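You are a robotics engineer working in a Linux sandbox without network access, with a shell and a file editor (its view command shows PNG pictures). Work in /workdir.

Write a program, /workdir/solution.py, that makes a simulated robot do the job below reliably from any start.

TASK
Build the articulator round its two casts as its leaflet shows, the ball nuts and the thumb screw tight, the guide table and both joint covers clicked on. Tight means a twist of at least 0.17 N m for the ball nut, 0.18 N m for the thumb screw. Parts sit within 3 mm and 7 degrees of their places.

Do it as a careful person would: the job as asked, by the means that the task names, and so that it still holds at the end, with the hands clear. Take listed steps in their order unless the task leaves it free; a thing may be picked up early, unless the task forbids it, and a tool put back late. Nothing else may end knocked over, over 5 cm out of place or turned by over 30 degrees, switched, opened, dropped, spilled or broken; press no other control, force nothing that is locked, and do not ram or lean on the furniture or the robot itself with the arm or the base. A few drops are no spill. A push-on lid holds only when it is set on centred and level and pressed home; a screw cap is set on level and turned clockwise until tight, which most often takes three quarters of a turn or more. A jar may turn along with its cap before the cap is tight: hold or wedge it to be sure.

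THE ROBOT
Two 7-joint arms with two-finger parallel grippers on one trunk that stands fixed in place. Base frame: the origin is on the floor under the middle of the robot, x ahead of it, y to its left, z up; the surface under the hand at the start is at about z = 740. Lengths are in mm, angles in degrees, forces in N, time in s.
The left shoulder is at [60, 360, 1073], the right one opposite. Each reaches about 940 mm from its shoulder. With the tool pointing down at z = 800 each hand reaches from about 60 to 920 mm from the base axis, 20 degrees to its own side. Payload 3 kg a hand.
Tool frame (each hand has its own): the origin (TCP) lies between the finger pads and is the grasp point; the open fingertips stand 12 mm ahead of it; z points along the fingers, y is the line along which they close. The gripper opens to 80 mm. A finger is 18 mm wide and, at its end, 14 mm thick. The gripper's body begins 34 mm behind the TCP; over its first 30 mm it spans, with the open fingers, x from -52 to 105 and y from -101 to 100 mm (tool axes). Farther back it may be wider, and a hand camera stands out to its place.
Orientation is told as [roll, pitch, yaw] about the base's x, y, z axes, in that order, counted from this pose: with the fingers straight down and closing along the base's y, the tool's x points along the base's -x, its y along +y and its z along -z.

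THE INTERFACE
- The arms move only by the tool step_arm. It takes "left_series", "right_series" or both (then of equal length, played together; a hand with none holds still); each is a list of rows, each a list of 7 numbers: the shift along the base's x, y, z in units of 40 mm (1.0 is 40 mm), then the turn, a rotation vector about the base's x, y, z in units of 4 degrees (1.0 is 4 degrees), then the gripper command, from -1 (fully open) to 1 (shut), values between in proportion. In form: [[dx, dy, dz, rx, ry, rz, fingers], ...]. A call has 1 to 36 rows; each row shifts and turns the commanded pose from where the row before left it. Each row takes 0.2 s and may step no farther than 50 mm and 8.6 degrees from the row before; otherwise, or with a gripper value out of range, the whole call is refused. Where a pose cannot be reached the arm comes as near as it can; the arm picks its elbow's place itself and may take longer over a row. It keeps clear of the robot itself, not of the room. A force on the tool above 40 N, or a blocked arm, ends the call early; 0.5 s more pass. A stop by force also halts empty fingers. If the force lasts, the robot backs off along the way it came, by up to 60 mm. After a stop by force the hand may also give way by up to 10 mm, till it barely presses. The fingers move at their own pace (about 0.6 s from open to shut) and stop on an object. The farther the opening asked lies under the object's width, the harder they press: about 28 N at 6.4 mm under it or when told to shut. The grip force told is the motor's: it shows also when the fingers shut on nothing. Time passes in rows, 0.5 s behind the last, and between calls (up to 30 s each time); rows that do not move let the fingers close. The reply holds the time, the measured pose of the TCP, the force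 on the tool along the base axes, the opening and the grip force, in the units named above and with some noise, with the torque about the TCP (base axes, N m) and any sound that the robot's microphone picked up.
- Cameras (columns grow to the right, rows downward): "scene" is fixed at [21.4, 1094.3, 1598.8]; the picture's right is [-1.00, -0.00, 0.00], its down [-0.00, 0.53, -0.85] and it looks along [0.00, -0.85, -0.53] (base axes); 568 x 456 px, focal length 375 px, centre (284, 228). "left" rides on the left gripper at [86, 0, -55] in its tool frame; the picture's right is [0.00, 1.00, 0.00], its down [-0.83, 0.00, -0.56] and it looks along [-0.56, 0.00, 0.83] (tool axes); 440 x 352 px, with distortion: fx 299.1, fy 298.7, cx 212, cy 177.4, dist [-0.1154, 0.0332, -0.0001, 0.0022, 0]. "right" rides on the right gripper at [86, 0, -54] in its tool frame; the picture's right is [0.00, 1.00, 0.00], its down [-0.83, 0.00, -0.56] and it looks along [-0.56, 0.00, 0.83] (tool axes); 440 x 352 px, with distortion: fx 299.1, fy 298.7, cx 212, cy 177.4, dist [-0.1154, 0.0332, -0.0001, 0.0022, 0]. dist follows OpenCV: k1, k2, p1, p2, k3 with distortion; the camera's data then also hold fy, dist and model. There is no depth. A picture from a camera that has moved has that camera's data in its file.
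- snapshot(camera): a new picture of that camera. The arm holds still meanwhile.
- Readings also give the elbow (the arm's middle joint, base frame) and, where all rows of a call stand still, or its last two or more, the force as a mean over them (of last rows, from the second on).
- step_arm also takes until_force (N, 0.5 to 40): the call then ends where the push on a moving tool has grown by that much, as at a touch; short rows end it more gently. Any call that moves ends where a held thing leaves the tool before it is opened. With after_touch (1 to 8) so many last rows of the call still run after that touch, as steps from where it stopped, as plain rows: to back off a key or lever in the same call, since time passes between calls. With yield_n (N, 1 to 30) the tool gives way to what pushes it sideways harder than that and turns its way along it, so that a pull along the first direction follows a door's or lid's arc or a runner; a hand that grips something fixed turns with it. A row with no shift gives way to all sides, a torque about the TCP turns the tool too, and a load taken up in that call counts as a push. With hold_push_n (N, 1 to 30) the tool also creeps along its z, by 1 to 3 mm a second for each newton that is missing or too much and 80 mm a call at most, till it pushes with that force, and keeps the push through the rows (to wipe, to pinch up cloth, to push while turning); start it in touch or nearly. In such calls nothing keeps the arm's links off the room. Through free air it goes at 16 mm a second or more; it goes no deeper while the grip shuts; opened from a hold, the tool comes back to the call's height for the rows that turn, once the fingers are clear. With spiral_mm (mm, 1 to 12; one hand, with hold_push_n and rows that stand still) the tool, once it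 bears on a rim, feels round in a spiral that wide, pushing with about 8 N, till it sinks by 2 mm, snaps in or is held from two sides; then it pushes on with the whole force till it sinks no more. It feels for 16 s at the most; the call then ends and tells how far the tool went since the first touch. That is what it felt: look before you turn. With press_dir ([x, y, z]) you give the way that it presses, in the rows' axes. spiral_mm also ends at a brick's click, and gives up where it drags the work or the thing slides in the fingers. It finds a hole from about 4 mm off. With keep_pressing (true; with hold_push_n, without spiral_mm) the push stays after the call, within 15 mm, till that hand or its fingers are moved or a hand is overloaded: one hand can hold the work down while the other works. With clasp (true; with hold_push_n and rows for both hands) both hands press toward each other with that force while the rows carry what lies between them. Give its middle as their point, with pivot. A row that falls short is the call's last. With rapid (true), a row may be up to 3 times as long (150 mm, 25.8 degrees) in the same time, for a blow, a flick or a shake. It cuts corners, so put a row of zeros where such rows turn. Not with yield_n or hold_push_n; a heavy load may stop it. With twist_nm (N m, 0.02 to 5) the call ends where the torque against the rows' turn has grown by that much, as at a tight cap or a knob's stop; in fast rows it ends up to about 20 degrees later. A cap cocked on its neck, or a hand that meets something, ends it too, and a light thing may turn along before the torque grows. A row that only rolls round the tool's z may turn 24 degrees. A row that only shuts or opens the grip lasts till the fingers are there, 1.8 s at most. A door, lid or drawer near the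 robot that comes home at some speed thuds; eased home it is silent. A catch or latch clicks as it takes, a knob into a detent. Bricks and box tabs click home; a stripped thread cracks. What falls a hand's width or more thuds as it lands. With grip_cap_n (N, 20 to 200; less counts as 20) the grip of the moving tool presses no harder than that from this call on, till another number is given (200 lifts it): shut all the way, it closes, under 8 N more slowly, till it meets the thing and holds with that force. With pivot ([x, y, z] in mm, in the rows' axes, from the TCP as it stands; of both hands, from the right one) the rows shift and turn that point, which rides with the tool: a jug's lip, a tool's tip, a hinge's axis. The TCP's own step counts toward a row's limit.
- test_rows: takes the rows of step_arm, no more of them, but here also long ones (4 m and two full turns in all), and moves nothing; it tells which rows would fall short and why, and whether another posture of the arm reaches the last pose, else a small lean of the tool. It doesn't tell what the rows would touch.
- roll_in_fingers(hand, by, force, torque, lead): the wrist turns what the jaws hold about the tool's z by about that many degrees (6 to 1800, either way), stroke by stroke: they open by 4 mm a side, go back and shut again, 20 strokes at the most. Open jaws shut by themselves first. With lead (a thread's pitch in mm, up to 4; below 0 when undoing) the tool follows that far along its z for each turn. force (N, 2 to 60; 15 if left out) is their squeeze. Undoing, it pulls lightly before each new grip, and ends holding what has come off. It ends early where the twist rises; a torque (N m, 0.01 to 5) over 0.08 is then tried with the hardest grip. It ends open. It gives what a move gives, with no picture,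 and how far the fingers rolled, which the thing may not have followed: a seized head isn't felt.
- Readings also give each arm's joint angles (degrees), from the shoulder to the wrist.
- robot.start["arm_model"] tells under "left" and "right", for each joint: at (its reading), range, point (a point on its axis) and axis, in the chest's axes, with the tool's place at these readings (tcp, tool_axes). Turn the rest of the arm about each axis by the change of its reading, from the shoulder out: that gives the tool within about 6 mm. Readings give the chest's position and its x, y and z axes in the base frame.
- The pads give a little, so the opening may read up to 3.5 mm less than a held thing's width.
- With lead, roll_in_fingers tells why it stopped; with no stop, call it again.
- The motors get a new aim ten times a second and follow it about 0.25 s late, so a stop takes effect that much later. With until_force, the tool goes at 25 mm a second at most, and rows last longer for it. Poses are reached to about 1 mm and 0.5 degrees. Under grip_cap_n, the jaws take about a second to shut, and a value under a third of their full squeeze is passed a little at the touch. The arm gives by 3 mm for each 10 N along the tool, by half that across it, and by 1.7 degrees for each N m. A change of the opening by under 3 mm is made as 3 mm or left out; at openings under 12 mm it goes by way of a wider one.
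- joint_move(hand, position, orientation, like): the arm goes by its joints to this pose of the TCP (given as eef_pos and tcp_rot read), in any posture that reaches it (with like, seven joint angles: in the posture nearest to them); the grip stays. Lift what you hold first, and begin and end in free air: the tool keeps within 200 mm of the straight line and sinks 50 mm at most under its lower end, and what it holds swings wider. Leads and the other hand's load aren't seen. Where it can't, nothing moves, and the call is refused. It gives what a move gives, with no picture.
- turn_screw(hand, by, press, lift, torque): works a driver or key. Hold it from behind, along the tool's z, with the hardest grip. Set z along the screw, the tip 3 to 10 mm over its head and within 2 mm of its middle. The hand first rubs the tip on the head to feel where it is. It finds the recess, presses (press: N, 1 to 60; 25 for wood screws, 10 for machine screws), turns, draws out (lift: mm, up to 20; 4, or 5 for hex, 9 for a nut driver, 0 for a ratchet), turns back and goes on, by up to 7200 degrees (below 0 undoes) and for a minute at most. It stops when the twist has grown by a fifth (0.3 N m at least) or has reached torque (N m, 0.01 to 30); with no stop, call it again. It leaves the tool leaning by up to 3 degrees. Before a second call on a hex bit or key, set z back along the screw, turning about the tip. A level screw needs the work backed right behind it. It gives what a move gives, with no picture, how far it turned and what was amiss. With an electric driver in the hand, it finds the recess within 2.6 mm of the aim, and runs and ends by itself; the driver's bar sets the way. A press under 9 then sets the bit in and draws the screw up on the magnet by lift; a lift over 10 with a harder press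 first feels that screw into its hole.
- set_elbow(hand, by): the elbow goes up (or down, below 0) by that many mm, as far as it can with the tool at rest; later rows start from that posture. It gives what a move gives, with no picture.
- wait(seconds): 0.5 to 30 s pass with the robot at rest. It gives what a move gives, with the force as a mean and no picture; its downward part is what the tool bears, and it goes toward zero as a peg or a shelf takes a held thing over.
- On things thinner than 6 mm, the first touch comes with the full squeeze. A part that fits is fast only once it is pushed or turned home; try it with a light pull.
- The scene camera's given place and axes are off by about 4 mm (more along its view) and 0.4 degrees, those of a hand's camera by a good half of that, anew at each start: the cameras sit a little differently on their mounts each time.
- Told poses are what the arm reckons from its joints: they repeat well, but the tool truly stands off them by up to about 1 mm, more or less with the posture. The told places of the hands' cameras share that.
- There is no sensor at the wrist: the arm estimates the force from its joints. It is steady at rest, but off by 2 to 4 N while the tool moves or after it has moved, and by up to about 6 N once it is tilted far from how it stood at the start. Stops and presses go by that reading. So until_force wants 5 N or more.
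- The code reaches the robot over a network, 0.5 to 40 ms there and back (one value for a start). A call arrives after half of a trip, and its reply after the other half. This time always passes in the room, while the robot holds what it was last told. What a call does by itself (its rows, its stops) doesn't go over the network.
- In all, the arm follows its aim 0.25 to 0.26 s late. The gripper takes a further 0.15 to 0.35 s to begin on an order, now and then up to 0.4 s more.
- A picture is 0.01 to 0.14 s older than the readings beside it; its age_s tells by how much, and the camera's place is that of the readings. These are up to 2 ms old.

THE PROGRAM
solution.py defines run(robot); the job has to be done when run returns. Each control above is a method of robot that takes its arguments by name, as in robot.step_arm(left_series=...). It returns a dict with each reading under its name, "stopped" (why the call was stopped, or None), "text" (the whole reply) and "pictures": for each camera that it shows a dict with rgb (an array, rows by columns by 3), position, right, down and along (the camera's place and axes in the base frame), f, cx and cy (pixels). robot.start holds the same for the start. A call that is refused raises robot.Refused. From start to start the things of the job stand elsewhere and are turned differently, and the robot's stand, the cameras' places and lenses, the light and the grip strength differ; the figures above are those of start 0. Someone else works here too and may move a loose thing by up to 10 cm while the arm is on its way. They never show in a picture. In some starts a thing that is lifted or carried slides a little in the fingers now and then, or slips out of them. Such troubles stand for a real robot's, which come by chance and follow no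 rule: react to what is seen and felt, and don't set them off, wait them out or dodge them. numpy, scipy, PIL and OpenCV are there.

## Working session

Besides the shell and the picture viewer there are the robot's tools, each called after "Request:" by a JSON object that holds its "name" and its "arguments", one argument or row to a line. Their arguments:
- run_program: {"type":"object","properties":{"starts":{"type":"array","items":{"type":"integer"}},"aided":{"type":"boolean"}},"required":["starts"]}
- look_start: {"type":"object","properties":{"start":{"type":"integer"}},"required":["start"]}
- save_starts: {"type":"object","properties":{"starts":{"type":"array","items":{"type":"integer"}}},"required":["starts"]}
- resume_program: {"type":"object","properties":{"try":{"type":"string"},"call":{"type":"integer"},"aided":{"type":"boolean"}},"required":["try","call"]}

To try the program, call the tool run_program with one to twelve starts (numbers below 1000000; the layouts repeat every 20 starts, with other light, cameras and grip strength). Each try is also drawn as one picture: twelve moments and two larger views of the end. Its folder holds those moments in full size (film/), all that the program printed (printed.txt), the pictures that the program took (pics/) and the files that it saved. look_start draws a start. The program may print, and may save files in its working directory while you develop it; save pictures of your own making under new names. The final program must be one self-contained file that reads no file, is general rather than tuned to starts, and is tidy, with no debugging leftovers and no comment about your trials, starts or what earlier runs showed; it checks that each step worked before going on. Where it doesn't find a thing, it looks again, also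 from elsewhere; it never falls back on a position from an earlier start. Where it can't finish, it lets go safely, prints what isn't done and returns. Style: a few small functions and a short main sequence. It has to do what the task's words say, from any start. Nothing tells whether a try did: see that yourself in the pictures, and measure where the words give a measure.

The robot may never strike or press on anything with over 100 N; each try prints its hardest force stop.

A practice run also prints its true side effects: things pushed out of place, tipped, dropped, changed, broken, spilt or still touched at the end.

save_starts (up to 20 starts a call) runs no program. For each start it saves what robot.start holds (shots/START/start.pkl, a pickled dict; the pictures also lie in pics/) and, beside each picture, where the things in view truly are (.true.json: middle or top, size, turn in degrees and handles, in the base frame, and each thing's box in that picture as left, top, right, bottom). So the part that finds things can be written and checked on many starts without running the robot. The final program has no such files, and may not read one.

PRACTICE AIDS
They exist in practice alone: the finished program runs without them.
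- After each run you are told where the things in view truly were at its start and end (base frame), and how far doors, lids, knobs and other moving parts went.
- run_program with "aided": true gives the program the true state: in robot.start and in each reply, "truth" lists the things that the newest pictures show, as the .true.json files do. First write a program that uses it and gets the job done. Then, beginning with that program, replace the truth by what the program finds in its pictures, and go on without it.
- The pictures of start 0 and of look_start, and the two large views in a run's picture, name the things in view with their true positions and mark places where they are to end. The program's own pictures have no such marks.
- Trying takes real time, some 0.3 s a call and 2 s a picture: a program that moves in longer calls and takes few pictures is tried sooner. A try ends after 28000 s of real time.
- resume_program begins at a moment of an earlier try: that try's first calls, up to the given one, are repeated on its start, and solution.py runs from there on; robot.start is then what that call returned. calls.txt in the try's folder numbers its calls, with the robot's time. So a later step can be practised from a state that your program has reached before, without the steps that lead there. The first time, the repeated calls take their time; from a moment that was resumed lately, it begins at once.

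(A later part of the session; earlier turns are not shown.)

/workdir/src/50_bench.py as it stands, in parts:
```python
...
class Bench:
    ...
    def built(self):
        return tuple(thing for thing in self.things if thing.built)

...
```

Request:
{"name": "run_program", "arguments": {
  "starts": [126,128,129,130,131,132,134,135,137,138,139,141],
  "aided": true
}}

```text
start 126: the program ran to its end; ended at 853 s after 388 calls; force stops 0; side effects: none; picture: runs/035_start126/film.png
truly, at the start (base frame, mm): lower articulator frame middle [573.0, -103.0, 791.0], turned -92.0 degrees; articulator pillar middle [721.0, -284.0, 799.0], turned -80.0 degrees; articulator pillar middle [730.0, -334.0, 799.0], turned -80.0 degrees; articulator crossbar middle [659.0, 149.0, 745.0], turned -93.0 degrees; lower mounting plate middle [446.0, -314.0, 747.0], turned 145.0 degrees; mounted lower cast middle [634.0, -233.0, 757.0], turned -93.0 degrees; wax bite record middle [724.0, -184.0, 744.0], turned -80.0 degrees; mounted upper cast middle [584.0, -327.0, 759.0], turned -78.0 degrees; upper mounting plate middle [373.0, -162.0, 745.0], turned -83.0 degrees; upper articulator frame middle [537.0, 79.0, 745.0], turned 86.0 degrees; incisal pin middle [738.0, -382.0, 804.0], turned -80.0 degrees; ball nut middle [408.0, -29.0, 752.0], turned -48.0 degrees; ball nut middle [366.0, -83.0, 752.0], turned -142.0 degrees; incisal guide table middle [645.0, 22.0, 749.0], turned -105.0 degrees; thumb screw middle [722.0, -116.0, 758.0], turned -81.0 degrees; joint cover middle [724.0, 152.0, 747.0], turned -159.0 degrees
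truly, at the end (base frame, mm): lower articulator frame middle [574.0, -103.0, 791.0], turned -92.0 degrees; articulator pillar middle [643.0, -50.0, 790.0], turned -57.0 degrees; articulator pillar middle [640.0, -160.0, 790.0], turned -40.0 degrees; articulator crossbar middle [642.0, -106.0, 828.0], turned -92.0 degrees; lower mounting plate middle [582.0, -103.0, 764.0], turned 88.0 degrees; mounted lower cast middle [581.0, -103.0, 783.0], turned -91.0 degrees; wax bite record middle [581.0, -103.0, 801.0], turned -90.0 degrees; mounted upper cast middle [582.0, -103.0, 821.0], turned -89.0 degrees; upper mounting plate middle [583.0, -103.0, 840.0], turned -88.0 degrees; upper articulator frame middle [537.0, 79.0, 745.0], turned 86.0 degrees; incisal pin middle [738.0, -382.0, 804.0], turned -80.0 degrees; ball nut middle [643.0, -50.0, 851.0], turned -65.0 degrees; ball nut middle [366.0, -83.0, 752.0], turned -142.0 degrees; incisal guide table middle [509.0, -100.0, 758.0], turned -118.0 degrees; thumb screw middle [722.0, -116.0, 758.0], turned -81.0 degrees; joint cover middle [724.0, 152.0, 747.0], turned -159.0 degrees
Ball nut: a place was out of reach.
Ball nut: a place was out of reach.
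Ball nut: a place was out of reach.
Ball nut: a place was out of reach.
Ball nut: a place was out of reach.
Ball nut: a place was out of reach.
Stopped: gave up on the ball nut.
Not done: ball nut, ball nut, upper frame, incisal pin, thumb screw, joint cover, joint cover.

start 128: the program ran to its end; ended at 935 s after 457 calls; force stops 0; side effects: none; picture: runs/035_start128/film.png
truly, at the start (base frame, mm): lower articulator frame middle [578.0, 10.0, 791.0], turned -90.0 degrees; articulator pillar middle [725.0, -170.0, 799.0], turned -90.0 degrees; articulator pillar middle [725.0, -220.0, 799.0], turned -90.0 degrees; articulator crossbar middle [672.0, 225.0, 745.0], turned -91.0 degrees; lower mounting plate middle [393.0, -47.0, 747.0], turned -34.0 degrees; mounted lower cast middle [558.0, -120.0, 757.0], turned 99.0 degrees; wax bite record middle [714.0, -23.0, 744.0], turned -119.0 degrees; mounted upper cast middle [567.0, -260.0, 759.0], turned 17.0 degrees; upper mounting plate middle [447.0, -231.0, 745.0], turned -49.0 degrees; upper articulator frame middle [540.0, 238.0, 745.0], turned -76.0 degrees; incisal pin middle [725.0, -269.0, 804.0], turned -90.0 degrees; ball nut middle [338.0, 93.0, 752.0], turned 16.0 degrees; ball nut middle [703.0, -108.0, 752.0], turned -79.0 degrees; incisal guide table middle [631.0, 270.0, 749.0], turned -120.0 degrees; thumb screw middle [475.0, 281.0, 758.0], turned -10.0 degrees; joint cover middle [603.0, 115.0, 747.0], turned 109.0 degrees
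truly, at the end (base frame, mm): lower articulator frame middle [578.0, 11.0, 791.0], turned -89.0 degrees; articulator pillar middle [644.0, 67.0, 790.0], turned -72.0 degrees; articulator pillar middle [646.0, -42.0, 790.0], turned -47.0 degrees; articulator crossbar middle [645.0, 12.0, 828.0], turned -89.0 degrees; lower mounting plate middle [585.0, 11.0, 764.0], turned -89.0 degrees; mounted lower cast middle [585.0, 11.0, 783.0], turned -88.0 degrees; wax bite record middle [584.0, 12.0, 801.0], turned -88.0 degrees; mounted upper cast middle [584.0, 12.0, 821.0], turned -86.0 degrees; upper mounting plate middle [585.0, 11.0, 840.0], turned -86.0 degrees; upper articulator frame middle [540.0, 238.0, 745.0], turned -76.0 degrees; incisal pin middle [725.0, -269.0, 804.0], turned -90.0 degrees; ball nut middle [644.0, 67.0, 851.0], turned 39.0 degrees; ball nut middle [703.0, -108.0, 752.0], turned -79.0 degrees; incisal guide table middle [513.0, 10.0, 758.0], turned -106.0 degrees; thumb screw middle [475.0, 281.0, 758.0], turned -10.0 degrees; joint cover middle [603.0, 115.0, 747.0], turned 109.0 degrees
Pillar: stopped in row 4 (right hand): the held thing left the tool; the commanded pose is now the measured one.
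Crossbar: the crossbar is not where it lay.
Ball nut: a place was out of reach.
Ball nut: a place was out of reach.
Ball nut: a place was out of reach.
Ball nut: a place was out of reach.
Ball nut: a place was out of reach.
Ball nut: a place was out of reach.
Stopped: gave up on the ball nut.
Not done: ball nut, ball nut, upper frame, incisal pin, thumb screw, joint cover, joint cover.

start 129: the program ran to its end; ended at 251 s after 129 calls; force stops 0; side effects: none; picture: runs/035_start129/film.png
truly, at the start (base frame, mm): lower articulator frame middle [577.0, -204.0, 791.0], turned -82.0 degrees; articulator pillar middle [725.0, -386.0, 799.0], turned -89.0 degrees; articulator pillar middle [726.0, -436.0, 799.0], turned -89.0 degrees; articulator crossbar middle [672.0, 4.0, 745.0], turned -92.0 degrees; lower mounting plate middle [315.0, -389.0, 747.0], turned 170.0 degrees; mounted lower cast middle [614.0, -334.0, 757.0], turned -9.0 degrees; wax bite record middle [419.0, -256.0, 744.0], turned 133.0 degrees; mounted upper cast middle [623.0, -453.0, 759.0], turned -54.0 degrees; upper mounting plate middle [517.0, -385.0, 745.0], turned 1.0 degrees; upper articulator frame middle [489.0, 99.0, 745.0], turned 162.0 degrees; incisal pin middle [727.0, -485.0, 804.0], turned -89.0 degrees; ball nut middle [441.0, -108.0, 752.0], turned 7.0 degrees; ball nut middle [371.0, -140.0, 752.0], turned -165.0 degrees; incisal guide table middle [555.0, -57.0, 749.0], turned 145.0 degrees; thumb screw middle [610.0, -119.0, 758.0], turned -87.0 degrees; joint cover middle [722.0, 86.0, 747.0], turned 97.0 degrees
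truly, at the end (base frame, mm): lower articulator frame middle [577.0, -204.0, 791.0], turned -82.0 degrees; articulator pillar middle [725.0, -386.0, 799.0], turned -89.0 degrees; articulator pillar middle [726.0, -436.0, 799.0], turned -89.0 degrees; articulator crossbar middle [672.0, 4.0, 745.0], turned -92.0 degrees; lower mounting plate middle [315.0, -389.0, 747.0], turned 170.0 degrees; mounted lower cast middle [614.0, -334.0, 757.0], turned -9.0 degrees; wax bite record middle [419.0, -256.0, 744.0], turned 133.0 degrees; mounted upper cast middle [623.0, -453.0, 759.0], turned -54.0 degrees; upper mounting plate middle [517.0, -385.0, 745.0], turned 1.0 degrees; upper articulator frame middle [489.0, 99.0, 745.0], turned 162.0 degrees; incisal pin middle [727.0, -485.0, 804.0], turned -89.0 degrees; ball nut middle [441.0, -108.0, 752.0], turned 7.0 degrees; ball nut middle [371.0, -140.0, 752.0], turned -165.0 degrees; incisal guide table middle [555.0, -57.0, 749.0], turned 145.0 degrees; thumb screw middle [380.0, 165.0, 758.0], turned -123.0 degrees; joint cover middle [722.0, 86.0, 747.0], turned 97.0 degrees
Blue plate: a place was out of reach.
Blue plate: a place was out of reach.
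Blue plate: a place was out of reach.
Blue plate: a place was out of reach.
Blue plate: a place was out of reach.
Blue plate: a place was out of reach.
Stopped: gave up on the blue plate.
Not done: blue plate, guide table, lower cast, wax bite, upper cast, red plate, pillar, pillar, crossbar, ball nut, ball nut, upper frame, incisal pin, thumb screw, joint cover, joint cover.

start 130: the program ran to its end; ended at 958 s after 459 calls; force stops 0; side effects: none; picture: runs/035_start130/film.png
truly, at the start (base frame, mm): lower articulator frame middle [601.0, -70.0, 791.0], turned -87.0 degrees; articulator pillar middle [714.0, -250.0, 799.0], turned -88.0 degrees; articulator pillar middle [716.0, -300.0, 799.0], turned -88.0 degrees; articulator crossbar middle [667.0, 96.0, 745.0], turned -85.0 degrees; lower mounting plate middle [397.0, -222.0, 747.0], turned -28.0 degrees; mounted lower cast middle [638.0, -260.0, 757.0], turned -77.0 degrees; wax bite record middle [463.0, -79.0, 744.0], turned -2.0 degrees; mounted upper cast middle [525.0, -363.0, 759.0], turned -32.0 degrees; upper mounting plate middle [386.0, -323.0, 745.0], turned 108.0 degrees; upper articulator frame middle [548.0, 97.0, 745.0], turned -91.0 degrees; incisal pin middle [717.0, -349.0, 804.0], turned -88.0 degrees; ball nut middle [371.0, 64.0, 752.0], turned 138.0 degrees; ball nut middle [429.0, 4.0, 752.0], turned 87.0 degrees; incisal guide table middle [452.0, -138.0, 749.0], turned 111.0 degrees; thumb screw middle [542.0, 69.0, 764.0], turned 0.0 degrees; joint cover middle [756.0, 111.0, 747.0], turned 19.0 degrees
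truly, at the end (base frame, mm): lower articulator frame middle [601.0, -69.0, 791.0], turned -87.0 degrees; articulator pillar middle [666.0, -10.0, 790.0], turned -58.0 degrees; articulator pillar middle [672.0, -121.0, 790.0], turned -56.0 degrees; articulator crossbar middle [669.0, -65.0, 828.0], turned -87.0 degrees; lower mounting plate middle [609.0, -69.0, 764.0], turned -87.0 degrees; mounted lower cast middle [608.0, -69.0, 783.0], turned -87.0 degrees; wax bite record middle [607.0, -69.0, 801.0], turned -85.0 degrees; mounted upper cast middle [607.0, -69.0, 821.0], turned -83.0 degrees; upper mounting plate middle [608.0, -69.0, 840.0], turned 97.0 degrees; upper articulator frame middle [548.0, 97.0, 745.0], turned -91.0 degrees; incisal pin middle [717.0, -349.0, 804.0], turned -88.0 degrees; ball nut middle [666.0, -10.0, 851.0], turned 93.0 degrees; ball nut middle [429.0, 4.0, 752.0], turned 87.0 degrees; incisal guide table middle [537.0, -73.0, 758.0], turned 89.0 degrees; thumb screw middle [542.0, 69.0, 764.0], turned 0.0 degrees; joint cover middle [599.0, -177.0, 747.0], turned -56.0 degrees
Red plate: the hand met something on its way.
Red plate: stopped in row 5 (right hand): the held thing left the tool; the commanded pose is now the measured one.
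Ball nut: a place was out of reach.
Ball nut: a place was out of reach.
Ball nut: a place was out of reach.
Ball nut: a place was out of reach.
Ball nut: a place was out of reach.
Ball nut: a place was out of reach.
Stopped: gave up on the ball nut.
Not done: ball nut, ball nut, upper frame, incisal pin, thumb screw, joint cover, joint cover.

start 131: the program ran to its end; ended at 1232 s after 558 calls; force stops 0; side effects: none; picture: runs/035_start131/film.png
truly, at the start (base frame, mm): lower articulator frame middle [576.0, -93.0, 791.0], turned -83.0 degrees; articulator pillar middle [731.0, -269.0, 799.0], turned -99.0 degrees; articulator pillar middle [723.0, -319.0, 799.0], turned -99.0 degrees; articulator crossbar middle [674.0, 104.0, 745.0], turned -90.0 degrees; lower mounting plate middle [589.0, -235.0, 747.0], turned -68.0 degrees; mounted lower cast middle [364.0, -79.0, 757.0], turned -88.0 degrees; wax bite record middle [729.0, -182.0, 744.0], turned -89.0 degrees; mounted upper cast middle [556.0, -340.0, 759.0], turned 81.0 degrees; upper mounting plate middle [440.0, -277.0, 745.0], turned -144.0 degrees; upper articulator frame middle [555.0, 105.0, 745.0], turned -86.0 degrees; incisal pin middle [715.0, -367.0, 804.0], turned -99.0 degrees; ball nut middle [425.0, 27.0, 752.0], turned 88.0 degrees; ball nut middle [392.0, 112.0, 752.0], turned 154.0 degrees; incisal guide table middle [535.0, 143.0, 749.0], turned 99.0 degrees; thumb screw middle [732.0, -137.0, 758.0], turned -71.0 degrees; joint cover middle [747.0, 179.0, 747.0], turned 146.0 degrees
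truly, at the end (base frame, mm): lower articulator frame middle [577.0, -93.0, 791.0], turned -84.0 degrees; articulator pillar middle [638.0, -31.0, 790.0], turned -76.0 degrees; articulator crossbar middle [644.0, -86.0, 828.0], turned -84.0 degrees; lower mounting plate middle [585.0, -92.0, 764.0], turned -84.0 degrees; mounted lower cast middle [585.0, -92.0, 783.0], turned -83.0 degrees; wax bite record middle [584.0, -93.0, 801.0], turned -80.0 degrees; mounted upper cast middle [585.0, -92.0, 821.0], turned -80.0 degrees; upper mounting plate middle [586.0, -92.0, 840.0], turned -79.0 degrees; upper articulator frame middle [555.0, 105.0, 745.0], turned -86.0 degrees; incisal pin middle [715.0, -367.0, 804.0], turned -99.0 degrees; ball nut middle [425.0, 27.0, 752.0], turned 88.0 degrees; ball nut middle [639.0, -31.0, 851.0], turned 129.0 degrees; incisal guide table middle [513.0, -99.0, 758.0], turned 64.0 degrees; joint cover middle [747.0, 179.0, 747.0], turned 146.0 degrees; joint cover middle [425.0, -167.0, 747.0], turned -124.0 degrees; screw rack middle [730.0, 10.0, 753.0], turned -90.0 degrees
Wax bite: the hand met something on its way.
Wax bite: the wax bite is not where it lay.
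Wax bite: the wax bite is not where it lay.
Wax bite: the hand met something on its way.
Upper cast: it does not come to rest in its place.
Crossbar: it does not sit in its place.
Ball nut: a place was out of reach.
Ball nut: a place was out of reach.
Ball nut: a place was out of reach.
Ball nut: a place was out of reach.
Ball nut: a place was out of reach.
Ball nut: a place was out of reach.
Stopped: gave up on the ball nut.
Not done: ball nut, ball nut, upper frame, incisal pin, thumb screw, joint cover, joint cover.

start 132: the program ran to its end; ended at 1056 s after 495 calls; force stops 0; side effects: none; picture: runs/035_start132/film.png
truly, at the start (base frame, mm): lower articulator frame middle [572.0, -176.0, 791.0], turned -94.0 degrees; articulator pillar middle [701.0, -383.0, 799.0], turned -91.0 degrees; articulator pillar middle [700.0, -433.0, 799.0], turned -91.0 degrees; articulator crossbar middle [676.0, -11.0, 745.0], turned -87.0 degrees; lower mounting plate middle [498.0, -323.0, 747.0], turned -57.0 degrees; mounted lower cast middle [599.0, -313.0, 757.0], turned 91.0 degrees; wax bite record middle [727.0, -208.0, 744.0], turned -155.0 degrees; mounted upper cast middle [532.0, -459.0, 759.0], turned -10.0 degrees; upper mounting plate middle [358.0, -314.0, 745.0], turned -143.0 degrees; upper articulator frame middle [547.0, -10.0, 745.0], turned -90.0 degrees; incisal pin middle [699.0, -481.0, 804.0], turned -91.0 degrees; ball nut middle [406.0, 84.0, 752.0], turned 10.0 degrees; ball nut middle [689.0, -310.0, 752.0], turned 71.0 degrees; incisal guide table middle [690.0, 70.0, 749.0], turned 75.0 degrees; joint cover middle [371.0, 10.0, 747.0], turned -132.0 degrees; joint cover middle [431.0, -130.0, 747.0],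 turned 82.0 degrees
truly, at the end (base frame, mm): lower articulator frame middle [573.0, -177.0, 791.0], turned -95.0 degrees; articulator pillar middle [645.0, -129.0, 790.0], turned -67.0 degrees; articulator pillar middle [634.0, -238.0, 790.0], turned -43.0 degrees; articulator crossbar middle [640.0, -184.0, 828.0], turned -96.0 degrees; lower mounting plate middle [580.0, -178.0, 764.0], turned -95.0 degrees; mounted lower cast middle [580.0, -178.0, 783.0], turned -94.0 degrees; wax bite record middle [580.0, -178.0, 801.0], turned -93.0 degrees; mounted upper cast middle [580.0, -179.0, 821.0], turned -92.0 degrees; upper mounting plate middle [581.0, -179.0, 840.0], turned -91.0 degrees; upper articulator frame middle [547.0, -10.0, 745.0], turned -90.0 degrees; ball nut middle [645.0, -129.0, 851.0], turned -8.0 degrees; ball nut middle [689.0, -310.0, 752.0], turned 71.0 degrees; incisal guide table middle [509.0, -171.0, 758.0], turned 41.0 degrees; thumb screw middle [553.0, 143.0, 758.0], turned -175.0 degrees; joint cover middle [371.0, 10.0, 747.0], turned -132.0 degrees; screw rack middle [730.0, -90.0, 753.0], turned -90.0 degrees
Upper cast: the fingers missed it.
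Pillar: stopped in row 5 (right hand): the held thing left the tool; the commanded pose is now the measured one.
Ball nut: a place was out of reach.
Ball nut: a place was out of reach.
Ball nut: a place was out of reach.
Ball nut: a place was out of reach.
Ball nut: a place was out of reach.
Ball nut: a place was out of reach.
Stopped: gave up on the ball nut.
Not done: ball nut, ball nut, upper frame, incisal pin, thumb screw, joint cover, joint cover.

start 134: the program ran to its end; ended at 1631 s after 999 calls; force stops 0; side effects: none; picture: runs/035_start134/film.png
truly, at the start (base frame, mm): lower articulator frame middle [668.0, -34.0, 791.0], turned -90.0 degrees; articulator pillar middle [837.0, -212.0, 799.0], turned -89.0 degrees; articulator pillar middle [837.0, -262.0, 799.0], turned -89.0 degrees; articulator crossbar middle [770.0, 145.0, 745.0], turned -90.0 degrees; lower mounting plate middle [517.0, -153.0, 747.0], turned 1.0 degrees; mounted lower cast middle [537.0, 51.0, 757.0], turned 96.0 degrees; wax bite record middle [657.0, -187.0, 744.0], turned -136.0 degrees; mounted upper cast middle [730.0, -292.0, 759.0], turned -78.0 degrees; upper mounting plate middle [489.0, -251.0, 745.0], turned 92.0 degrees; upper articulator frame middle [647.0, 185.0, 745.0], turned -92.0 degrees; incisal pin middle [838.0, -311.0, 804.0], turned -90.0 degrees; ball nut middle [844.0, 202.0, 752.0], turned -32.0 degrees; ball nut middle [809.0, -70.0, 752.0], turned 55.0 degrees; incisal guide table middle [744.0, 109.0, 749.0], turned -44.0 degrees; thumb screw middle [720.0, 226.0, 764.0], turned 133.0 degrees; joint cover middle [811.0, 147.0, 747.0], turned 3.0 degrees
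truly, at the end (base frame, mm): lower articulator frame middle [667.0, -32.0, 791.0], turned -92.0 degrees; articulator pillar middle [733.0, -90.0, 790.0], turned -42.0 degrees; articulator pillar middle [737.0, 20.0, 790.0], turned -76.0 degrees; articulator crossbar middle [735.0, -35.0, 828.0], turned -92.0 degrees; lower mounting plate middle [675.0, -32.0, 764.0], turned 88.0 degrees; mounted lower cast middle [674.0, -32.0, 783.0], turned -90.0 degrees; wax bite record middle [673.0, -32.0, 801.0], turned -90.0 degrees; mounted upper cast middle [674.0, -32.0, 821.0], turned -88.0 degrees; upper mounting plate middle [675.0, -32.0, 840.0], turned 92.0 degrees; upper articulator frame middle [647.0, 185.0, 745.0], turned -92.0 degrees; ball nut middle [732.0, -90.0, 851.0], turned -85.0 degrees; ball nut middle [737.0, 20.0, 845.0], turned 103.0 degrees; incisal guide table middle [603.0, -30.0, 758.0], turned -31.0 degrees; thumb screw middle [723.0, 230.0, 763.0], turned 49.0 degrees; joint cover middle [811.0, 147.0, 747.0], turned 3.0 degrees; joint cover middle [529.0, -37.0, 747.0], turned 125.0 degrees
Ball nut: stopped in row 4 (right hand): the arm was blocked (forearm on something outside); the commanded pose is now the measured one.
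Ball nut: no hand can get at it.
Ball nut: stopped in row 7 (left hand): the held thing left the tool; the commanded pose is now the measured one.
Ball nut: a place was out of reach.
Ball nut: a place was out of reach.
Ball nut: stopped in row 16 (left hand): the held thing left the tool; the commanded pose is now the measured one.
Ball nut: a place was out of reach.
Stopped: gave up on the ball nut.
Not done: ball nut, upper frame, incisal pin, thumb screw, joint cover, joint cover.

start 135: the program ran to its end; ended at 1439 s after 970 calls; force stops 0; side effects: none; picture: runs/035_start135/film.png
truly, at the start (base frame, mm): lower articulator frame middle [643.0, -119.0, 791.0], turned -89.0 degrees; articulator pillar middle [759.0, -327.0, 799.0], turned -83.0 degrees; articulator pillar middle [765.0, -377.0, 799.0], turned -83.0 degrees; articulator crossbar middle [719.0, 68.0, 745.0], turned -92.0 degrees; lower mounting plate middle [372.0, -199.0, 747.0], turned -47.0 degrees; mounted lower cast middle [669.0, -249.0, 757.0], turned 112.0 degrees; wax bite record middle [775.0, -227.0, 744.0], turned -83.0 degrees; mounted upper cast middle [643.0, -374.0, 759.0], turned 173.0 degrees; upper mounting plate middle [555.0, -354.0, 745.0], turned 90.0 degrees; upper articulator frame middle [603.0, 57.0, 745.0], turned -87.0 degrees; incisal pin middle [771.0, -425.0, 804.0], turned -83.0 degrees; ball nut middle [474.0, 110.0, 752.0], turned -162.0 degrees; ball nut middle [516.0, -63.0, 752.0], turned 3.0 degrees; incisal guide table middle [759.0, -139.0, 749.0], turned 177.0 degrees; thumb screw middle [469.0, -192.0, 758.0], turned -147.0 degrees; joint cover middle [485.0, -1.0, 747.0], turned 101.0 degrees
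truly, at the end (base frame, mm): lower articulator frame middle [644.0, -116.0, 791.0], turned -90.0 degrees; articulator pillar middle [712.0, -61.0, 790.0], turned -53.0 degrees; articulator pillar middle [712.0, -171.0, 790.0], turned -39.0 degrees; articulator crossbar middle [712.0, -116.0, 828.0], turned -90.0 degrees; lower mounting plate middle [652.0, -116.0, 764.0], turned -90.0 degrees; mounted lower cast middle [651.0, -116.0, 783.0], turned -87.0 degrees; wax bite record middle [649.0, -115.0, 801.0], turned -87.0 degrees; mounted upper cast middle [650.0, -115.0, 821.0], turned -86.0 degrees; upper mounting plate middle [650.0, -115.0, 840.0], turned 94.0 degrees; upper articulator frame middle [603.0, 57.0, 745.0], turned -87.0 degrees; ball nut middle [711.0, -61.0, 845.0], turned -168.0 degrees; ball nut middle [712.0, -171.0, 851.0], turned -6.0 degrees; incisal guide table middle [580.0, -117.0, 758.0], turned -140.0 degrees; joint cover middle [485.0, -1.0, 747.0], turned 101.0 degrees; joint cover middle [790.0, 80.0, 747.0], turned 132.0 degrees; screw rack middle [780.0, -40.0, 753.0], turned -90.0 degrees
Ball nut: a place was out of reach.
Ball nut: a place was out of reach.
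Ball nut: a place was out of reach.
Ball nut: a place was out of reach.
Ball nut: a place was out of reach.
Ball nut: a place was out of reach.
Ball nut: a place was out of reach.
Ball nut: a place was out of reach.
Ball nut: a place was out of reach.
Ball nut: a place was out of reach.
Stopped: gave up on the ball nut.
Not done: ball nut, upper frame, incisal pin, thumb screw, joint cover, joint cover.

start 137: the program ran to its end; ended at 797 s after 360 calls; force stops 0; side effects: none; picture: runs/035_start137/film.png
truly, at the start (base frame, mm): lower articulator frame middle [628.0, -142.0, 791.0], turned -72.0 degrees; articulator pillar middle [764.0, -323.0, 799.0], turned -84.0 degrees; articulator pillar middle [769.0, -373.0, 799.0], turned -84.0 degrees; articulator crossbar middle [720.0, 45.0, 745.0], turned -90.0 degrees; lower mounting plate middle [656.0, -315.0, 747.0], turned 139.0 degrees; mounted lower cast middle [470.0, -170.0, 757.0], turned 94.0 degrees; wax bite record middle [777.0, -230.0, 744.0], turned -89.0 degrees; mounted upper cast middle [353.0, -275.0, 759.0], turned -161.0 degrees; upper mounting plate middle [518.0, -311.0, 745.0], turned -71.0 degrees; upper articulator frame middle [594.0, 69.0, 745.0], turned -79.0 degrees; incisal pin middle [774.0, -421.0, 804.0], turned -84.0 degrees; ball nut middle [344.0, -28.0, 752.0], turned 64.0 degrees; ball nut middle [497.0, -79.0, 752.0], turned -11.0 degrees; incisal guide table middle [773.0, 93.0, 749.0], turned 155.0 degrees; thumb screw middle [458.0, -67.0, 758.0], turned -93.0 degrees; joint cover middle [775.0, -138.0, 747.0], turned -72.0 degrees
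truly, at the end (base frame, mm): lower articulator frame middle [627.0, -141.0, 791.0], turned -70.0 degrees; articulator pillar middle [575.0, -332.0, 773.0], turned 43.0 degrees; articulator crossbar middle [720.0, 45.0, 745.0], turned -90.0 degrees; lower mounting plate middle [635.0, -139.0, 764.0], turned 110.0 degrees; mounted lower cast middle [634.0, -139.0, 783.0], turned -67.0 degrees; wax bite record middle [632.0, -140.0, 801.0], turned -67.0 degrees; mounted upper cast middle [632.0, -140.0, 821.0], turned -66.0 degrees; upper mounting plate middle [633.0, -139.0, 840.0], turned -66.0 degrees; upper articulator frame middle [594.0, 69.0, 745.0], turned -79.0 degrees; ball nut middle [344.0, -28.0, 752.0], turned 64.0 degrees; ball nut middle [497.0, -79.0, 752.0], turned -11.0 degrees; incisal guide table middle [567.0, -163.0, 758.0], turned 69.0 degrees; thumb screw middle [458.0, -67.0, 758.0], turned -93.0 degrees; joint cover middle [549.0, 164.0, 747.0], turned 12.0 degrees; bridge mould middle [545.0, -500.0, 753.0], turned -90.0 degrees; bridge mould middle [632.0, -500.0, 753.0], turned -90.0 degrees
Pillar: stopped in row 5 (right hand): the held thing left the tool; the commanded pose is now the measured one.
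Pillar: a place was out of reach.
Pillar: a place was out of reach.
Pillar: a place was out of reach.
Pillar: a place was out of reach.
Pillar: it does not come to rest in its place.
Setting the pillar down: it does not come to rest in its place.
Stopped: gave up on the pillar.
Not done: pillar, crossbar, ball nut, ball nut, upper frame, incisal pin, thumb screw, joint cover, joint cover.

start 138: the program ran to its end; ended at 1085 s after 671 calls; force stops 0; side effects: none; picture: runs/035_start138/film.png
truly, at the start (base frame, mm): lower articulator frame middle [629.0, -159.0, 791.0], turned 94.0 degrees; articulator pillar middle [766.0, -309.0, 799.0], turned -84.0 degrees; articulator pillar middle [771.0, -359.0, 799.0], turned -84.0 degrees; articulator crossbar middle [710.0, 83.0, 745.0], turned -88.0 degrees; lower mounting plate middle [477.0, -302.0, 747.0], turned -154.0 degrees; mounted lower cast middle [677.0, -303.0, 757.0], turned 160.0 degrees; wax bite record middle [767.0, -195.0, 744.0], turned -100.0 degrees; mounted upper cast middle [651.0, -408.0, 759.0], turned 111.0 degrees; upper mounting plate middle [447.0, -413.0, 745.0], turned -139.0 degrees; upper articulator frame middle [575.0, 23.0, 745.0], turned 94.0 degrees; incisal pin middle [776.0, -407.0, 804.0], turned -84.0 degrees; ball nut middle [801.0, 82.0, 752.0], turned -90.0 degrees; ball nut middle [562.0, -269.0, 752.0], turned 175.0 degrees; incisal guide table middle [440.0, -71.0, 749.0], turned -64.0 degrees; thumb screw middle [576.0, 128.0, 758.0], turned -16.0 degrees; joint cover middle [493.0, -134.0, 747.0], turned -43.0 degrees
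truly, at the end (base frame, mm): lower articulator frame middle [629.0, -162.0, 791.0], turned 93.0 degrees; articulator pillar middle [559.0, -111.0, 790.0], turned -51.0 degrees; articulator crossbar middle [562.0, -167.0, 828.0], turned -87.0 degrees; lower mounting plate middle [622.0, -162.0, 764.0], turned -88.0 degrees; mounted lower cast middle [623.0, -163.0, 783.0], turned 93.0 degrees; wax bite record middle [624.0, -163.0, 801.0], turned 93.0 degrees; mounted upper cast middle [623.0, -163.0, 821.0], turned 93.0 degrees; upper mounting plate middle [623.0, -163.0, 840.0], turned -89.0 degrees; upper articulator frame middle [629.0, -163.0, 849.0], turned 93.0 degrees; incisal pin middle [694.0, -159.0, 827.0], turned -68.0 degrees; incisal guide table middle [694.0, -158.0, 758.0], turned -91.0 degrees; thumb screw middle [623.0, -163.0, 854.0], turned 59.0 degrees; joint cover middle [565.0, -221.0, 862.0], turned 16.0 degrees; joint cover middle [559.0, -111.0, 862.0], turned -93.0 degrees; lower flask half middle [545.0, -603.0, 755.0], turned -90.0 degrees; bridge mould middle [545.0, -500.0, 753.0], turned -90.0 degrees
Joint cover: the joint cover is not where it lay.
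The articulator is built.

start 139: the program ran to its end; ended at 624 s after 340 calls; force stops 0; side effects: none; picture: runs/035_start139/film.png
truly, at the start (base frame, mm): lower articulator frame middle [677.0, -121.0, 791.0], turned -88.0 degrees; articulator pillar middle [840.0, -344.0, 799.0], turned -88.0 degrees; articulator pillar middle [841.0, -394.0, 799.0], turned -88.0 degrees; articulator crossbar middle [773.0, 39.0, 745.0], turned -86.0 degrees; lower mounting plate middle [675.0, -265.0, 747.0], turned -11.0 degrees; mounted lower cast middle [516.0, -114.0, 757.0], turned -87.0 degrees; wax bite record middle [820.0, -248.0, 744.0], turned 168.0 degrees; mounted upper cast middle [641.0, -408.0, 759.0], turned 108.0 degrees; upper mounting plate middle [746.0, -377.0, 745.0], turned -37.0 degrees; upper articulator frame middle [648.0, 40.0, 745.0], turned -90.0 degrees; incisal pin middle [842.0, -443.0, 804.0], turned -88.0 degrees; ball nut middle [832.0, 110.0, 752.0], turned 77.0 degrees; ball nut middle [570.0, -237.0, 752.0], turned -99.0 degrees; incisal guide table middle [648.0, 50.0, 760.0], turned -27.0 degrees; thumb screw middle [870.0, -159.0, 758.0], turned -7.0 degrees; joint cover middle [571.0, -303.0, 747.0], turned -62.0 degrees
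truly, at the end (base frame, mm): lower articulator frame middle [679.0, -124.0, 791.0], turned -87.0 degrees; articulator pillar middle [840.0, -344.0, 799.0], turned -88.0 degrees; articulator pillar middle [841.0, -394.0, 799.0], turned -88.0 degrees; articulator crossbar middle [773.0, 39.0, 745.0], turned -86.0 degrees; lower mounting plate middle [687.0, -123.0, 764.0], turned 93.0 degrees; mounted lower cast middle [687.0, -123.0, 783.0], turned -87.0 degrees; wax bite record middle [687.0, -122.0, 801.0], turned -89.0 degrees; mounted upper cast middle [689.0, -122.0, 824.0], turned -66.0 degrees; upper mounting plate middle [455.0, -333.0, 745.0], turned 46.0 degrees; upper articulator frame middle [648.0, 40.0, 745.0], turned -90.0 degrees; ball nut middle [832.0, 110.0, 752.0], turned 77.0 degrees; ball nut middle [570.0, -237.0, 752.0], turned -99.0 degrees; incisal guide table middle [615.0, -127.0, 758.0], turned -54.0 degrees; thumb screw middle [870.0, -159.0, 758.0], turned -7.0 degrees; joint cover middle [571.0, -303.0, 747.0], turned -62.0 degrees; bridge mould middle [595.0, -500.0, 753.0], turned -90.0 degrees
Red plate: it does not come to rest in its place.
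Red plate: it does not come to rest in its place.
Red plate: it does not come to rest in its place.
Red plate: the red plate is not where it lay.
Red plate: it does not come to rest in its place.
Red plate: the red plate is not where it lay.
Stopped: gave up on the red plate.
Not done: red plate, pillar, pillar, crossbar, ball nut, ball nut, upper frame, incisal pin, thumb screw, joint cover, joint cover.

start 141: the program ran to its end; ended at 1694 s after 1167 calls; force stops 0; side effects: none; picture: runs/035_start141/film.png
truly, at the start (base frame, mm): lower articulator frame middle [574.0, 21.0, 791.0], turned 88.0 degrees; articulator pillar middle [671.0, -160.0, 799.0], turned -91.0 degrees; articulator pillar middle [671.0, -210.0, 799.0], turned -91.0 degrees; articulator crossbar middle [681.0, 195.0, 745.0], turned -87.0 degrees; mounted lower cast middle [521.0, -115.0, 757.0], turned 27.0 degrees; wax bite record middle [727.0, -78.0, 744.0], turned -77.0 degrees; mounted upper cast middle [503.0, -255.0, 759.0], turned 42.0 degrees; upper articulator frame middle [556.0, 197.0, 745.0], turned -92.0 degrees; incisal pin middle [670.0, -259.0, 804.0], turned -91.0 degrees; ball nut middle [743.0, 10.0, 752.0], turned 173.0 degrees; incisal guide table middle [672.0, -93.0, 749.0], turned -89.0 degrees; thumb screw middle [830.0, -253.0, 758.0], turned 0.0 degrees; joint cover middle [627.0, 306.0, 747.0], turned -119.0 degrees; joint cover middle [432.0, 94.0, 747.0], turned 67.0 degrees; pillar rack middle [671.0, -210.0, 763.0], turned -91.0 degrees; bridge mould middle [582.0, -350.0, 753.0], turned -90.0 degrees
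truly, at the end (base frame, mm): lower articulator frame middle [584.0, 2.0, 791.0], turned 31.0 degrees; articulator crossbar middle [549.0, 59.0, 828.0], turned -149.0 degrees; wax bite record middle [580.0, 6.0, 801.0], turned 32.0 degrees; mounted upper cast middle [580.0, 8.0, 821.0], turned 34.0 degrees; upper mounting plate middle [580.0, 8.0, 840.0], turned -146.0 degrees; upper articulator frame middle [583.0, 2.0, 849.0], turned 31.0 degrees; incisal pin middle [616.0, -54.0, 827.0], turned -121.0 degrees; ball nut middle [502.0, 31.0, 845.0], turned -105.0 degrees; ball nut middle [596.0, 88.0, 845.0], turned 24.0 degrees; thumb screw middle [580.0, 8.0, 854.0], turned 142.0 degrees; screw rack middle [730.0, 110.0, 753.0], turned -90.0 degrees; pillar rack middle [670.0, -210.0, 763.0], turned -91.0 degrees; articulator leaflet middle [883.0, 14.0, 873.0], turned -88.0 degrees; flask clamp base middle [550.0, -605.0, 771.0], turned -90.0 degrees; lower flask half middle [495.0, -453.0, 755.0], turned -90.0 degrees; bridge mould middle [582.0, -350.0, 753.0], turned -90.0 degrees
Thumb screw: the fingers missed it.
Thumb screw: it does not get tight.
Thumb screw: the fingers missed it.
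Thumb screw: the fingers missed it.
Thumb screw: the fingers missed it.
Thumb screw: the fingers missed it.
Stopped: gave up on the thumb screw.
Not done: thumb screw, joint cover, joint cover.
```

```bash
cd /workdir
for s in 126 135; do echo == $s; awk '/==== ball nut/{n++} n>=1' runs/035_start$s/log.txt | grep -v " t R\|recheck\|regard\|confirm\|find\|frame [lr]" | head -24 | cut -c1-260; done; grep -h "   # .*reach" runs/035*/log.txt | sed 's/^\[[^]]*\] *//; s/[0-9.]\+/N/g' | sort | uniq -c
```

```text
== 126
[200 372s p74] ==== ball nut real 673
[200 372s p74]   pick right lean 0 at [ 0.  0. 15.] room 10.0 45
[206 384s p77]   picked w 24.1 28.8 off [-0.1 -0.   0.3] yaw 0.0 tilt 0.0
[210 390s p78]   down [-0.3  0.2 -0.1] F [-1.2  0.   1.5]
[211 397s p78]    # left hand out of reach, approached as far as the arm can: row 22 (row 22: joint 2, 4 at its end (1 is at the shoulder)
[212 399s p78]    # left hand out of reach, approached as far as the arm can: row 7 (row 7: joint 2, 4 at its end (1 is at the shoulder)
[212 399s p78] !! Ball nut: a place was out of reach.
[212 399s p78] free_hands
[218 406s p78] relocate
[220 412s p78]   unwound [-45.2 -23.3  -0.9 152.5  -0.2  50.7 -45.7]
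[237 463s p86]   pick left lean 0 at [-0.  0. 15.] room 10.0 45
[243 475s p89]   picked w 24.3 28.8 off [0.1 0.  0.3] yaw 0.0 tilt 0.0
[244 482s p89]    # right hand out of reach, approached as far as the arm can: row 22 (row 22: joint 4 at its end (1 is at the shoulder)
[245 484s p89]    # right hand out of reach, approached as far as the arm can: row 5 (row 5: joint 4 at its end (1 is at the shoulder)
[245 484s p89] !! Ball nut: a place was out of reach.
[245 484s p89] free_hands
[251 491s p89] relocate
[253 498s p89]   unwound [-44.6 -23.3  -1.5 152.5  -0.7  50.7 -45.3]
[261 526s p92]   unwound [-45.2 -23.2  -0.8 152.5  -0.5  50.8 -45.5]
[271 559s p97]   pick right lean 0 at [-0.  0. 15.] room 10.0 45
[277 568s p100]   picked w 23.6 29.0 off [ 0.   0.  -0.1] yaw 0.0 tilt 0.0
[278 575s p100]    # left hand out of reach, approached as far as the arm can: row 22 (row 22: joint 2, 4 at its end (1 is at the shoulder)
[279 577s p100]    # left hand out of reach, approached as far as the arm can: row 7 (row 7: joint 2, 4 at its end (1 is at the shoulder)
[279 577s p100] !! Ball nut: a place was out of reach.
== 135
[205 386s p76] ==== ball nut real 670
[205 386s p76]   pick left lean 0 at [ 0. -0. 15.] room 10.0 45
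[211 398s p79]   picked w 23.9 30.0 off [ 0.7 -0.   0.3] yaw 0.0 tilt 0.0
[215 405s p80]   down [0.3 0.7 0.7] F [-1.8 -1.6  0.5]
[217 418s p80]    # right hand out of reach, approached as far as the arm can: row 12 (row 12: the arm would meet the robot's body
[218 419s p80]    # right hand out of reach, approached as far as the arm can: row 6 (row 6: the arm would meet the robot's body
[218 419s p80] !! Ball nut: a place was out of reach.
[218 419s p80] free_hands
[224 427s p80] relocate
[226 437s p80]    # right hand out of reach, approached as far as the arm can: row 7 (row 7: joint 2, 7 at its end (1 is at the shoulder)
[226 437s p80] !! Ball nut: a place was out of reach.
[226 437s p80] free_hands
[232 444s p80] relocate
[234 454s p80]   unwound [-45.2 -23.3  -0.9 152.5  -0.3  50.7 -46. ]
[242 479s p83]   unwound [-45.5 -23.1  -0.5 152.3  -0.5  50.9 -45.8]
[252 514s p88]   pick right lean 0 at [ 0. -0. 15.] room 10.0 45
[258 524s p91]   picked w 23.9 30.1 off [-0.2  0.  -0.7] yaw 0.0 tilt 0.0
[259 532s p91]    # left hand out of reach, approached as far as the arm can: row 25 (row 25: joint 4 at its end (1 is at the shoulder)
[260 533s p91]    # left hand out of reach, approached as far as the arm can: row 7 (row 7: joint 2, 4 at its end (1 is at the shoulder)
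[260 533s p91] !! Ball nut: a place was out of reach.
[260 533s p91] free_hands
[266 540s p91] relocate
[268 547s p91]   unwound [-45.  -23.1  -1.2 152.3  -0.2  50.7 -45.8]
[276 572s p94]   unwound [-44.9 -23.3  -1.2 152.4  -0.4  50.9 -45.8]
     13 # left hand out of reach, approached as far as the arm can: row N (row N: joint N at its end (N is at the shoulder)
     33 # left hand out of reach, approached as far as the arm can: row N (row N: joint N, N at its end (N is at the shoulder)
      1 # left hand out of reach, approached as far as the arm can: row N (row N: joint N, N at its end (N is at the shoulder) hardest press of base, trunk or arm so far: N N
      4 # left hand out of reach, approached as far as the arm can: row N (row N: the arm is stretched
      4 # left hand out of reach, approached as far as the arm can: row N (row N: the arm would meet the robot's body hardest press of base, trunk or arm so far: N N
     18 # right hand out of reach, approached as far as the arm can: row N (row N: joint N at its end (N is at the shoulder)
     19 # right hand out of reach, approached as far as the arm can: row N (row N: joint N, N at its end (N is at the shoulder)
      2 # right hand out of reach, approached as far as the arm can: row N (row N: the arm would meet the robot's body
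```

```bash
cd /workdir && for s in 129; do echo == $s; awk '/==== blue/{n++} n>=1' runs/035_start$s/log.txt | head -22 | cut -c1-200; done; echo == 137;  awk '/==== pillar/{n++} n>=1' runs/035_start137/log.txt | grep -v "unwound\|free_hands\|relocate" | cut -c1-200
```

```text
== 129
[51 108s p22] ==== blue plate real 403
[55 116s p24]   frame right 0.64 [ 584.3 -203.   740. ] yaw -82.6 tilt 0.0 TRUE d[-0. -0.  0.] yaw 1 tilt 0
[55 116s p24]   pick right lean 0 at [ 0.   0.  13.5] room 10.2 78
[56 121s p24]    # right hand out of reach, approached as far as the arm can: row 16 (row 16: joint 2, 4 at its end (1 is at the shoulder)
[56 121s p24] !! Blue plate: a place was out of reach.
[56 121s p24] free_hands
[59 124s p24] relocate
[61 130s p24]   unwound [-44.7 -23.3  -1.3 152.6  -0.8  50.6 -45.4]
[65 134s p26]   find blue plate 0.61 [ 314.  -388.2  740. ] yaw 170.5 tilt 0.0
[69 142s p28]   frame right 0.65 [ 584.5 -202.8  740. ] yaw -82.6 tilt 0.0 TRUE d[-0.2 -0.3  0. ] yaw 1 tilt 0
[69 142s p28]   pick right lean 0 at [ 0.   0.  13.5] room 10.2 78
[70 147s p28]    # right hand out of reach, approached as far as the arm can: row 18 (row 18: joint 2, 4 at its end (1 is at the shoulder)
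[70 147s p28] !! Blue plate: a place was out of reach.
[70 147s p28] free_hands
[73 150s p28] relocate
[75 155s p28]   unwound [-44.7 -23.2  -1.4 152.4  -0.8  50.7 -45.4]
[79 160s p30]   find blue plate 0.65 [ 314.1 -387.4  740. ] yaw 170.2 tilt 0.0
[83 167s p32]   frame right 0.70 [ 584.1 -202.4  740. ] yaw -82.6 tilt 0.0 TRUE d[ 0.2 -0.6  0. ] yaw 1 tilt 0
[83 167s p32]   pick right lean 0 at [-0.   0.  13.5] room 10.2 78
[84 172s p32]    # right hand out of reach, approached as far as the arm can: row 18 (row 18: joint 2, 4 at its end (1 is at the shoulder)
[84 172s p32] !! Blue plate: a place was out of reach.
[84 172s p32] free_hands
== 137
[174 342s p64] ==== pillar real 637
[174 342s p64]   pick right lean 0 at [ 0.  0. 64.] room 10.0 37
[176 346s p65]   recheck1 c0.37 [ 764.1 -323.5  766. ] yaw 3.7 tilt 0.0 TRUE d[-0.1  0.5  0.2] yaw 0 tilt 0
[178 350s p66]   recheck2 c0.35 [ 764.2 -323.4  766. ] yaw 3.7 tilt 0.0 TRUE d[-0.2  0.4  0.1] yaw 0 tilt 0
[180 352s p67]   picked w 17.3 28.8 off [ 0.2 -0.   0.4] yaw 0.0 tilt 0.0
[182 355s p68]   regard 0.52 was 0.44 d [ 0.   0.1 -0.4] [ 0. -0. -0.]  w 17.3 TRUE d[-0.3  0.7 -0.2] yaw 0 tilt 1
[182 355s p68]   confirm 0.47
[184 362s p68]   down [ 0.1  0.3 -0.3] F [ 0.9 -0.9  1.2]
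[191 371s p70]   frame right 0.55 [ 634.4 -139.1  740. ] yaw -70.1 tilt 0.0 TRUE d[-0.5  0.6  0. ] yaw 0 tilt 0
[191 371s p70]   verify c0.42 [-1.1  0.6 -0. ] yaw -13.3 tilt 0.0 TRUE d[-0.1  1.   0.2] yaw 0 tilt 0
[191 371s p70] ==== pillar real 674
[191 371s p70]   pick right lean 0 at [ 0.  0. 64.] room 10.0 37
[193 377s p71]   recheck1 c0.37 [ 769.4 -373.2  766. ] yaw 3.3 tilt 0.0 TRUE d[-0.4  0.2  0.2] yaw 0 tilt 0
[195 380s p72]   recheck2 c0.37 [ 769.4 -373.3  766. ] yaw 3.3 tilt 0.0 TRUE d[-0.4  0.3  0.1] yaw 0 tilt 0
[197 382s p73]   picked w 17.3 29.0 off [ 0.  -0.  -0.3] yaw 0.0 tilt 0.0
[198 383s p73]    # heard: thud stopped in row 5 (right hand): the held thing left the tool
[198 383s p73] !! Pillar: stopped in row 5 (right hand): the held thing left the tool; the commanded pose is now the measured one.
[210 402s p77]   find pillar 0.44 [ 632.6 -312.7  748.5] yaw 52.2 tilt 90.0
[214 412s p79]   frame right 0.62 [ 634.4 -139.2  740. ] yaw -70.1 tilt 0.0 TRUE d[-0.5  0.7  0. ] yaw 0 tilt 0
[214 412s p79]   pick left lean 125 at [ 0.   8.2 17.1] room 10.0 37
[218 439s p79]    # left hand out of reach, approached as far as the arm can: row 15 (row 15: the arm is stretched
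[218 439s p79] !! Pillar: a place was out of reach.
[236 471s p85]   find pillar 0.44 [ 631.9 -313.3  748.5] yaw 53.5 tilt 90.0
[240 486s p87]   frame right 0.61 [ 634.4 -139.   740. ] yaw -70.1 tilt 0.0 TRUE d[-0.5  0.5  0. ] yaw 0 tilt 0
[240 486s p87]   pick left lean 125 at [-0.   8.2 17.1] room 10.0 37
[243 513s p87]    # left hand out of reach, approached as far as the arm can: row 15 (row 15: the arm is stretched
[243 513s p87] !! Pillar: a place was out of reach.
[261 544s p93]   find pillar 0.41 [ 632.1 -313.2  748.5] yaw 52.3 tilt 90.0
[265 560s p95]   frame right 0.63 [ 634.4 -139.2  740. ] yaw -70.1 tilt 0.0 TRUE d[-0.5  0.7  0. ] yaw 0 tilt 0
[265 560s p95]   pick left lean 125 at [ 0.   8.2 17.1] room 10.0 37
[268 587s p95]    # left hand out of reach, approached as far as the arm can: row 15 (row 15: the arm is stretched
[268 587s p95] !! Pillar: a place was out of reach.
[286 618s p101]   find pillar 0.44 [ 632.1 -313.4  748.5] yaw 52.6 tilt 90.0
[290 634s p103]   frame right 0.63 [ 634.4 -139.1  740. ] yaw -70.1 tilt 0.0 TRUE d[-0.5  0.6  0. ] yaw 0 tilt 0
[290 634s p103]   pick left lean 125 at [ 0.   8.2 17.1] room 10.0 37
[293 661s p103]    # left hand out of reach, approached as far as the arm can: row 15 (row 15: the arm is stretched
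[293 661s p103] !! Pillar: a place was out of reach.
[311 692s p109]   find pillar 0.52 [ 684.6 -352.8  748.5] yaw -127.5 tilt 90.0
[315 708s p111]   frame right 0.61 [ 634.2 -139.1  740. ] yaw -70.1 tilt 0.0 TRUE d[-0.3  0.6  0. ] yaw 0 tilt 0
[315 708s p111] put_aside
[315 708s p111]   pick right lean -50 at [-0.   8.2 23.2] room 10.0 37
[318 729s p112]   recheck1 c0.57 [ 684.6 -352.6  748.5] yaw -127.2 tilt 90.0 TRUE d[ 0.6 -0.2  0.5] yaw 0 tilt 90
[320 732s p113]   recheck2 c0.53 [ 684.6 -352.7  748.5] yaw -127.2 tilt 90.0 TRUE d[ 0.6 -0.2  0.5] yaw 0 tilt 90
[322 734s p114]   picked w 17.3 29.4 off [ 0.4 -0.   0.3] yaw 0.0 tilt 0.0
[324 740s p115]   regard 0.62 was 0.59 d [-0.2  0.  -0.2] [ 0. -0. -0.]  w 17.3 TRUE d[ 0.4 -0.1  0.2] yaw 0 tilt 180
[339 764s p115] !! Pillar: it does not come to rest in its place.
[342 768s p116]   regard 0.62 was 0.61 d [-0.2  0.  -0.1] [ 0. -0. -0.]  w 17.3 TRUE d[ 0.4 -0.2  0.7] yaw 0 tilt 179
[357 793s p116] !! Setting the pillar down: it does not come to rest in its place.
[360 797s p116] !! Stopped: gave up on the pillar.
[360 797s p116] !! Not done: pillar, crossbar, ball nut, ball nut, upper frame, incisal pin, thumb screw, joint cover, joint cover.
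[360 797s p116] end real 1048
```

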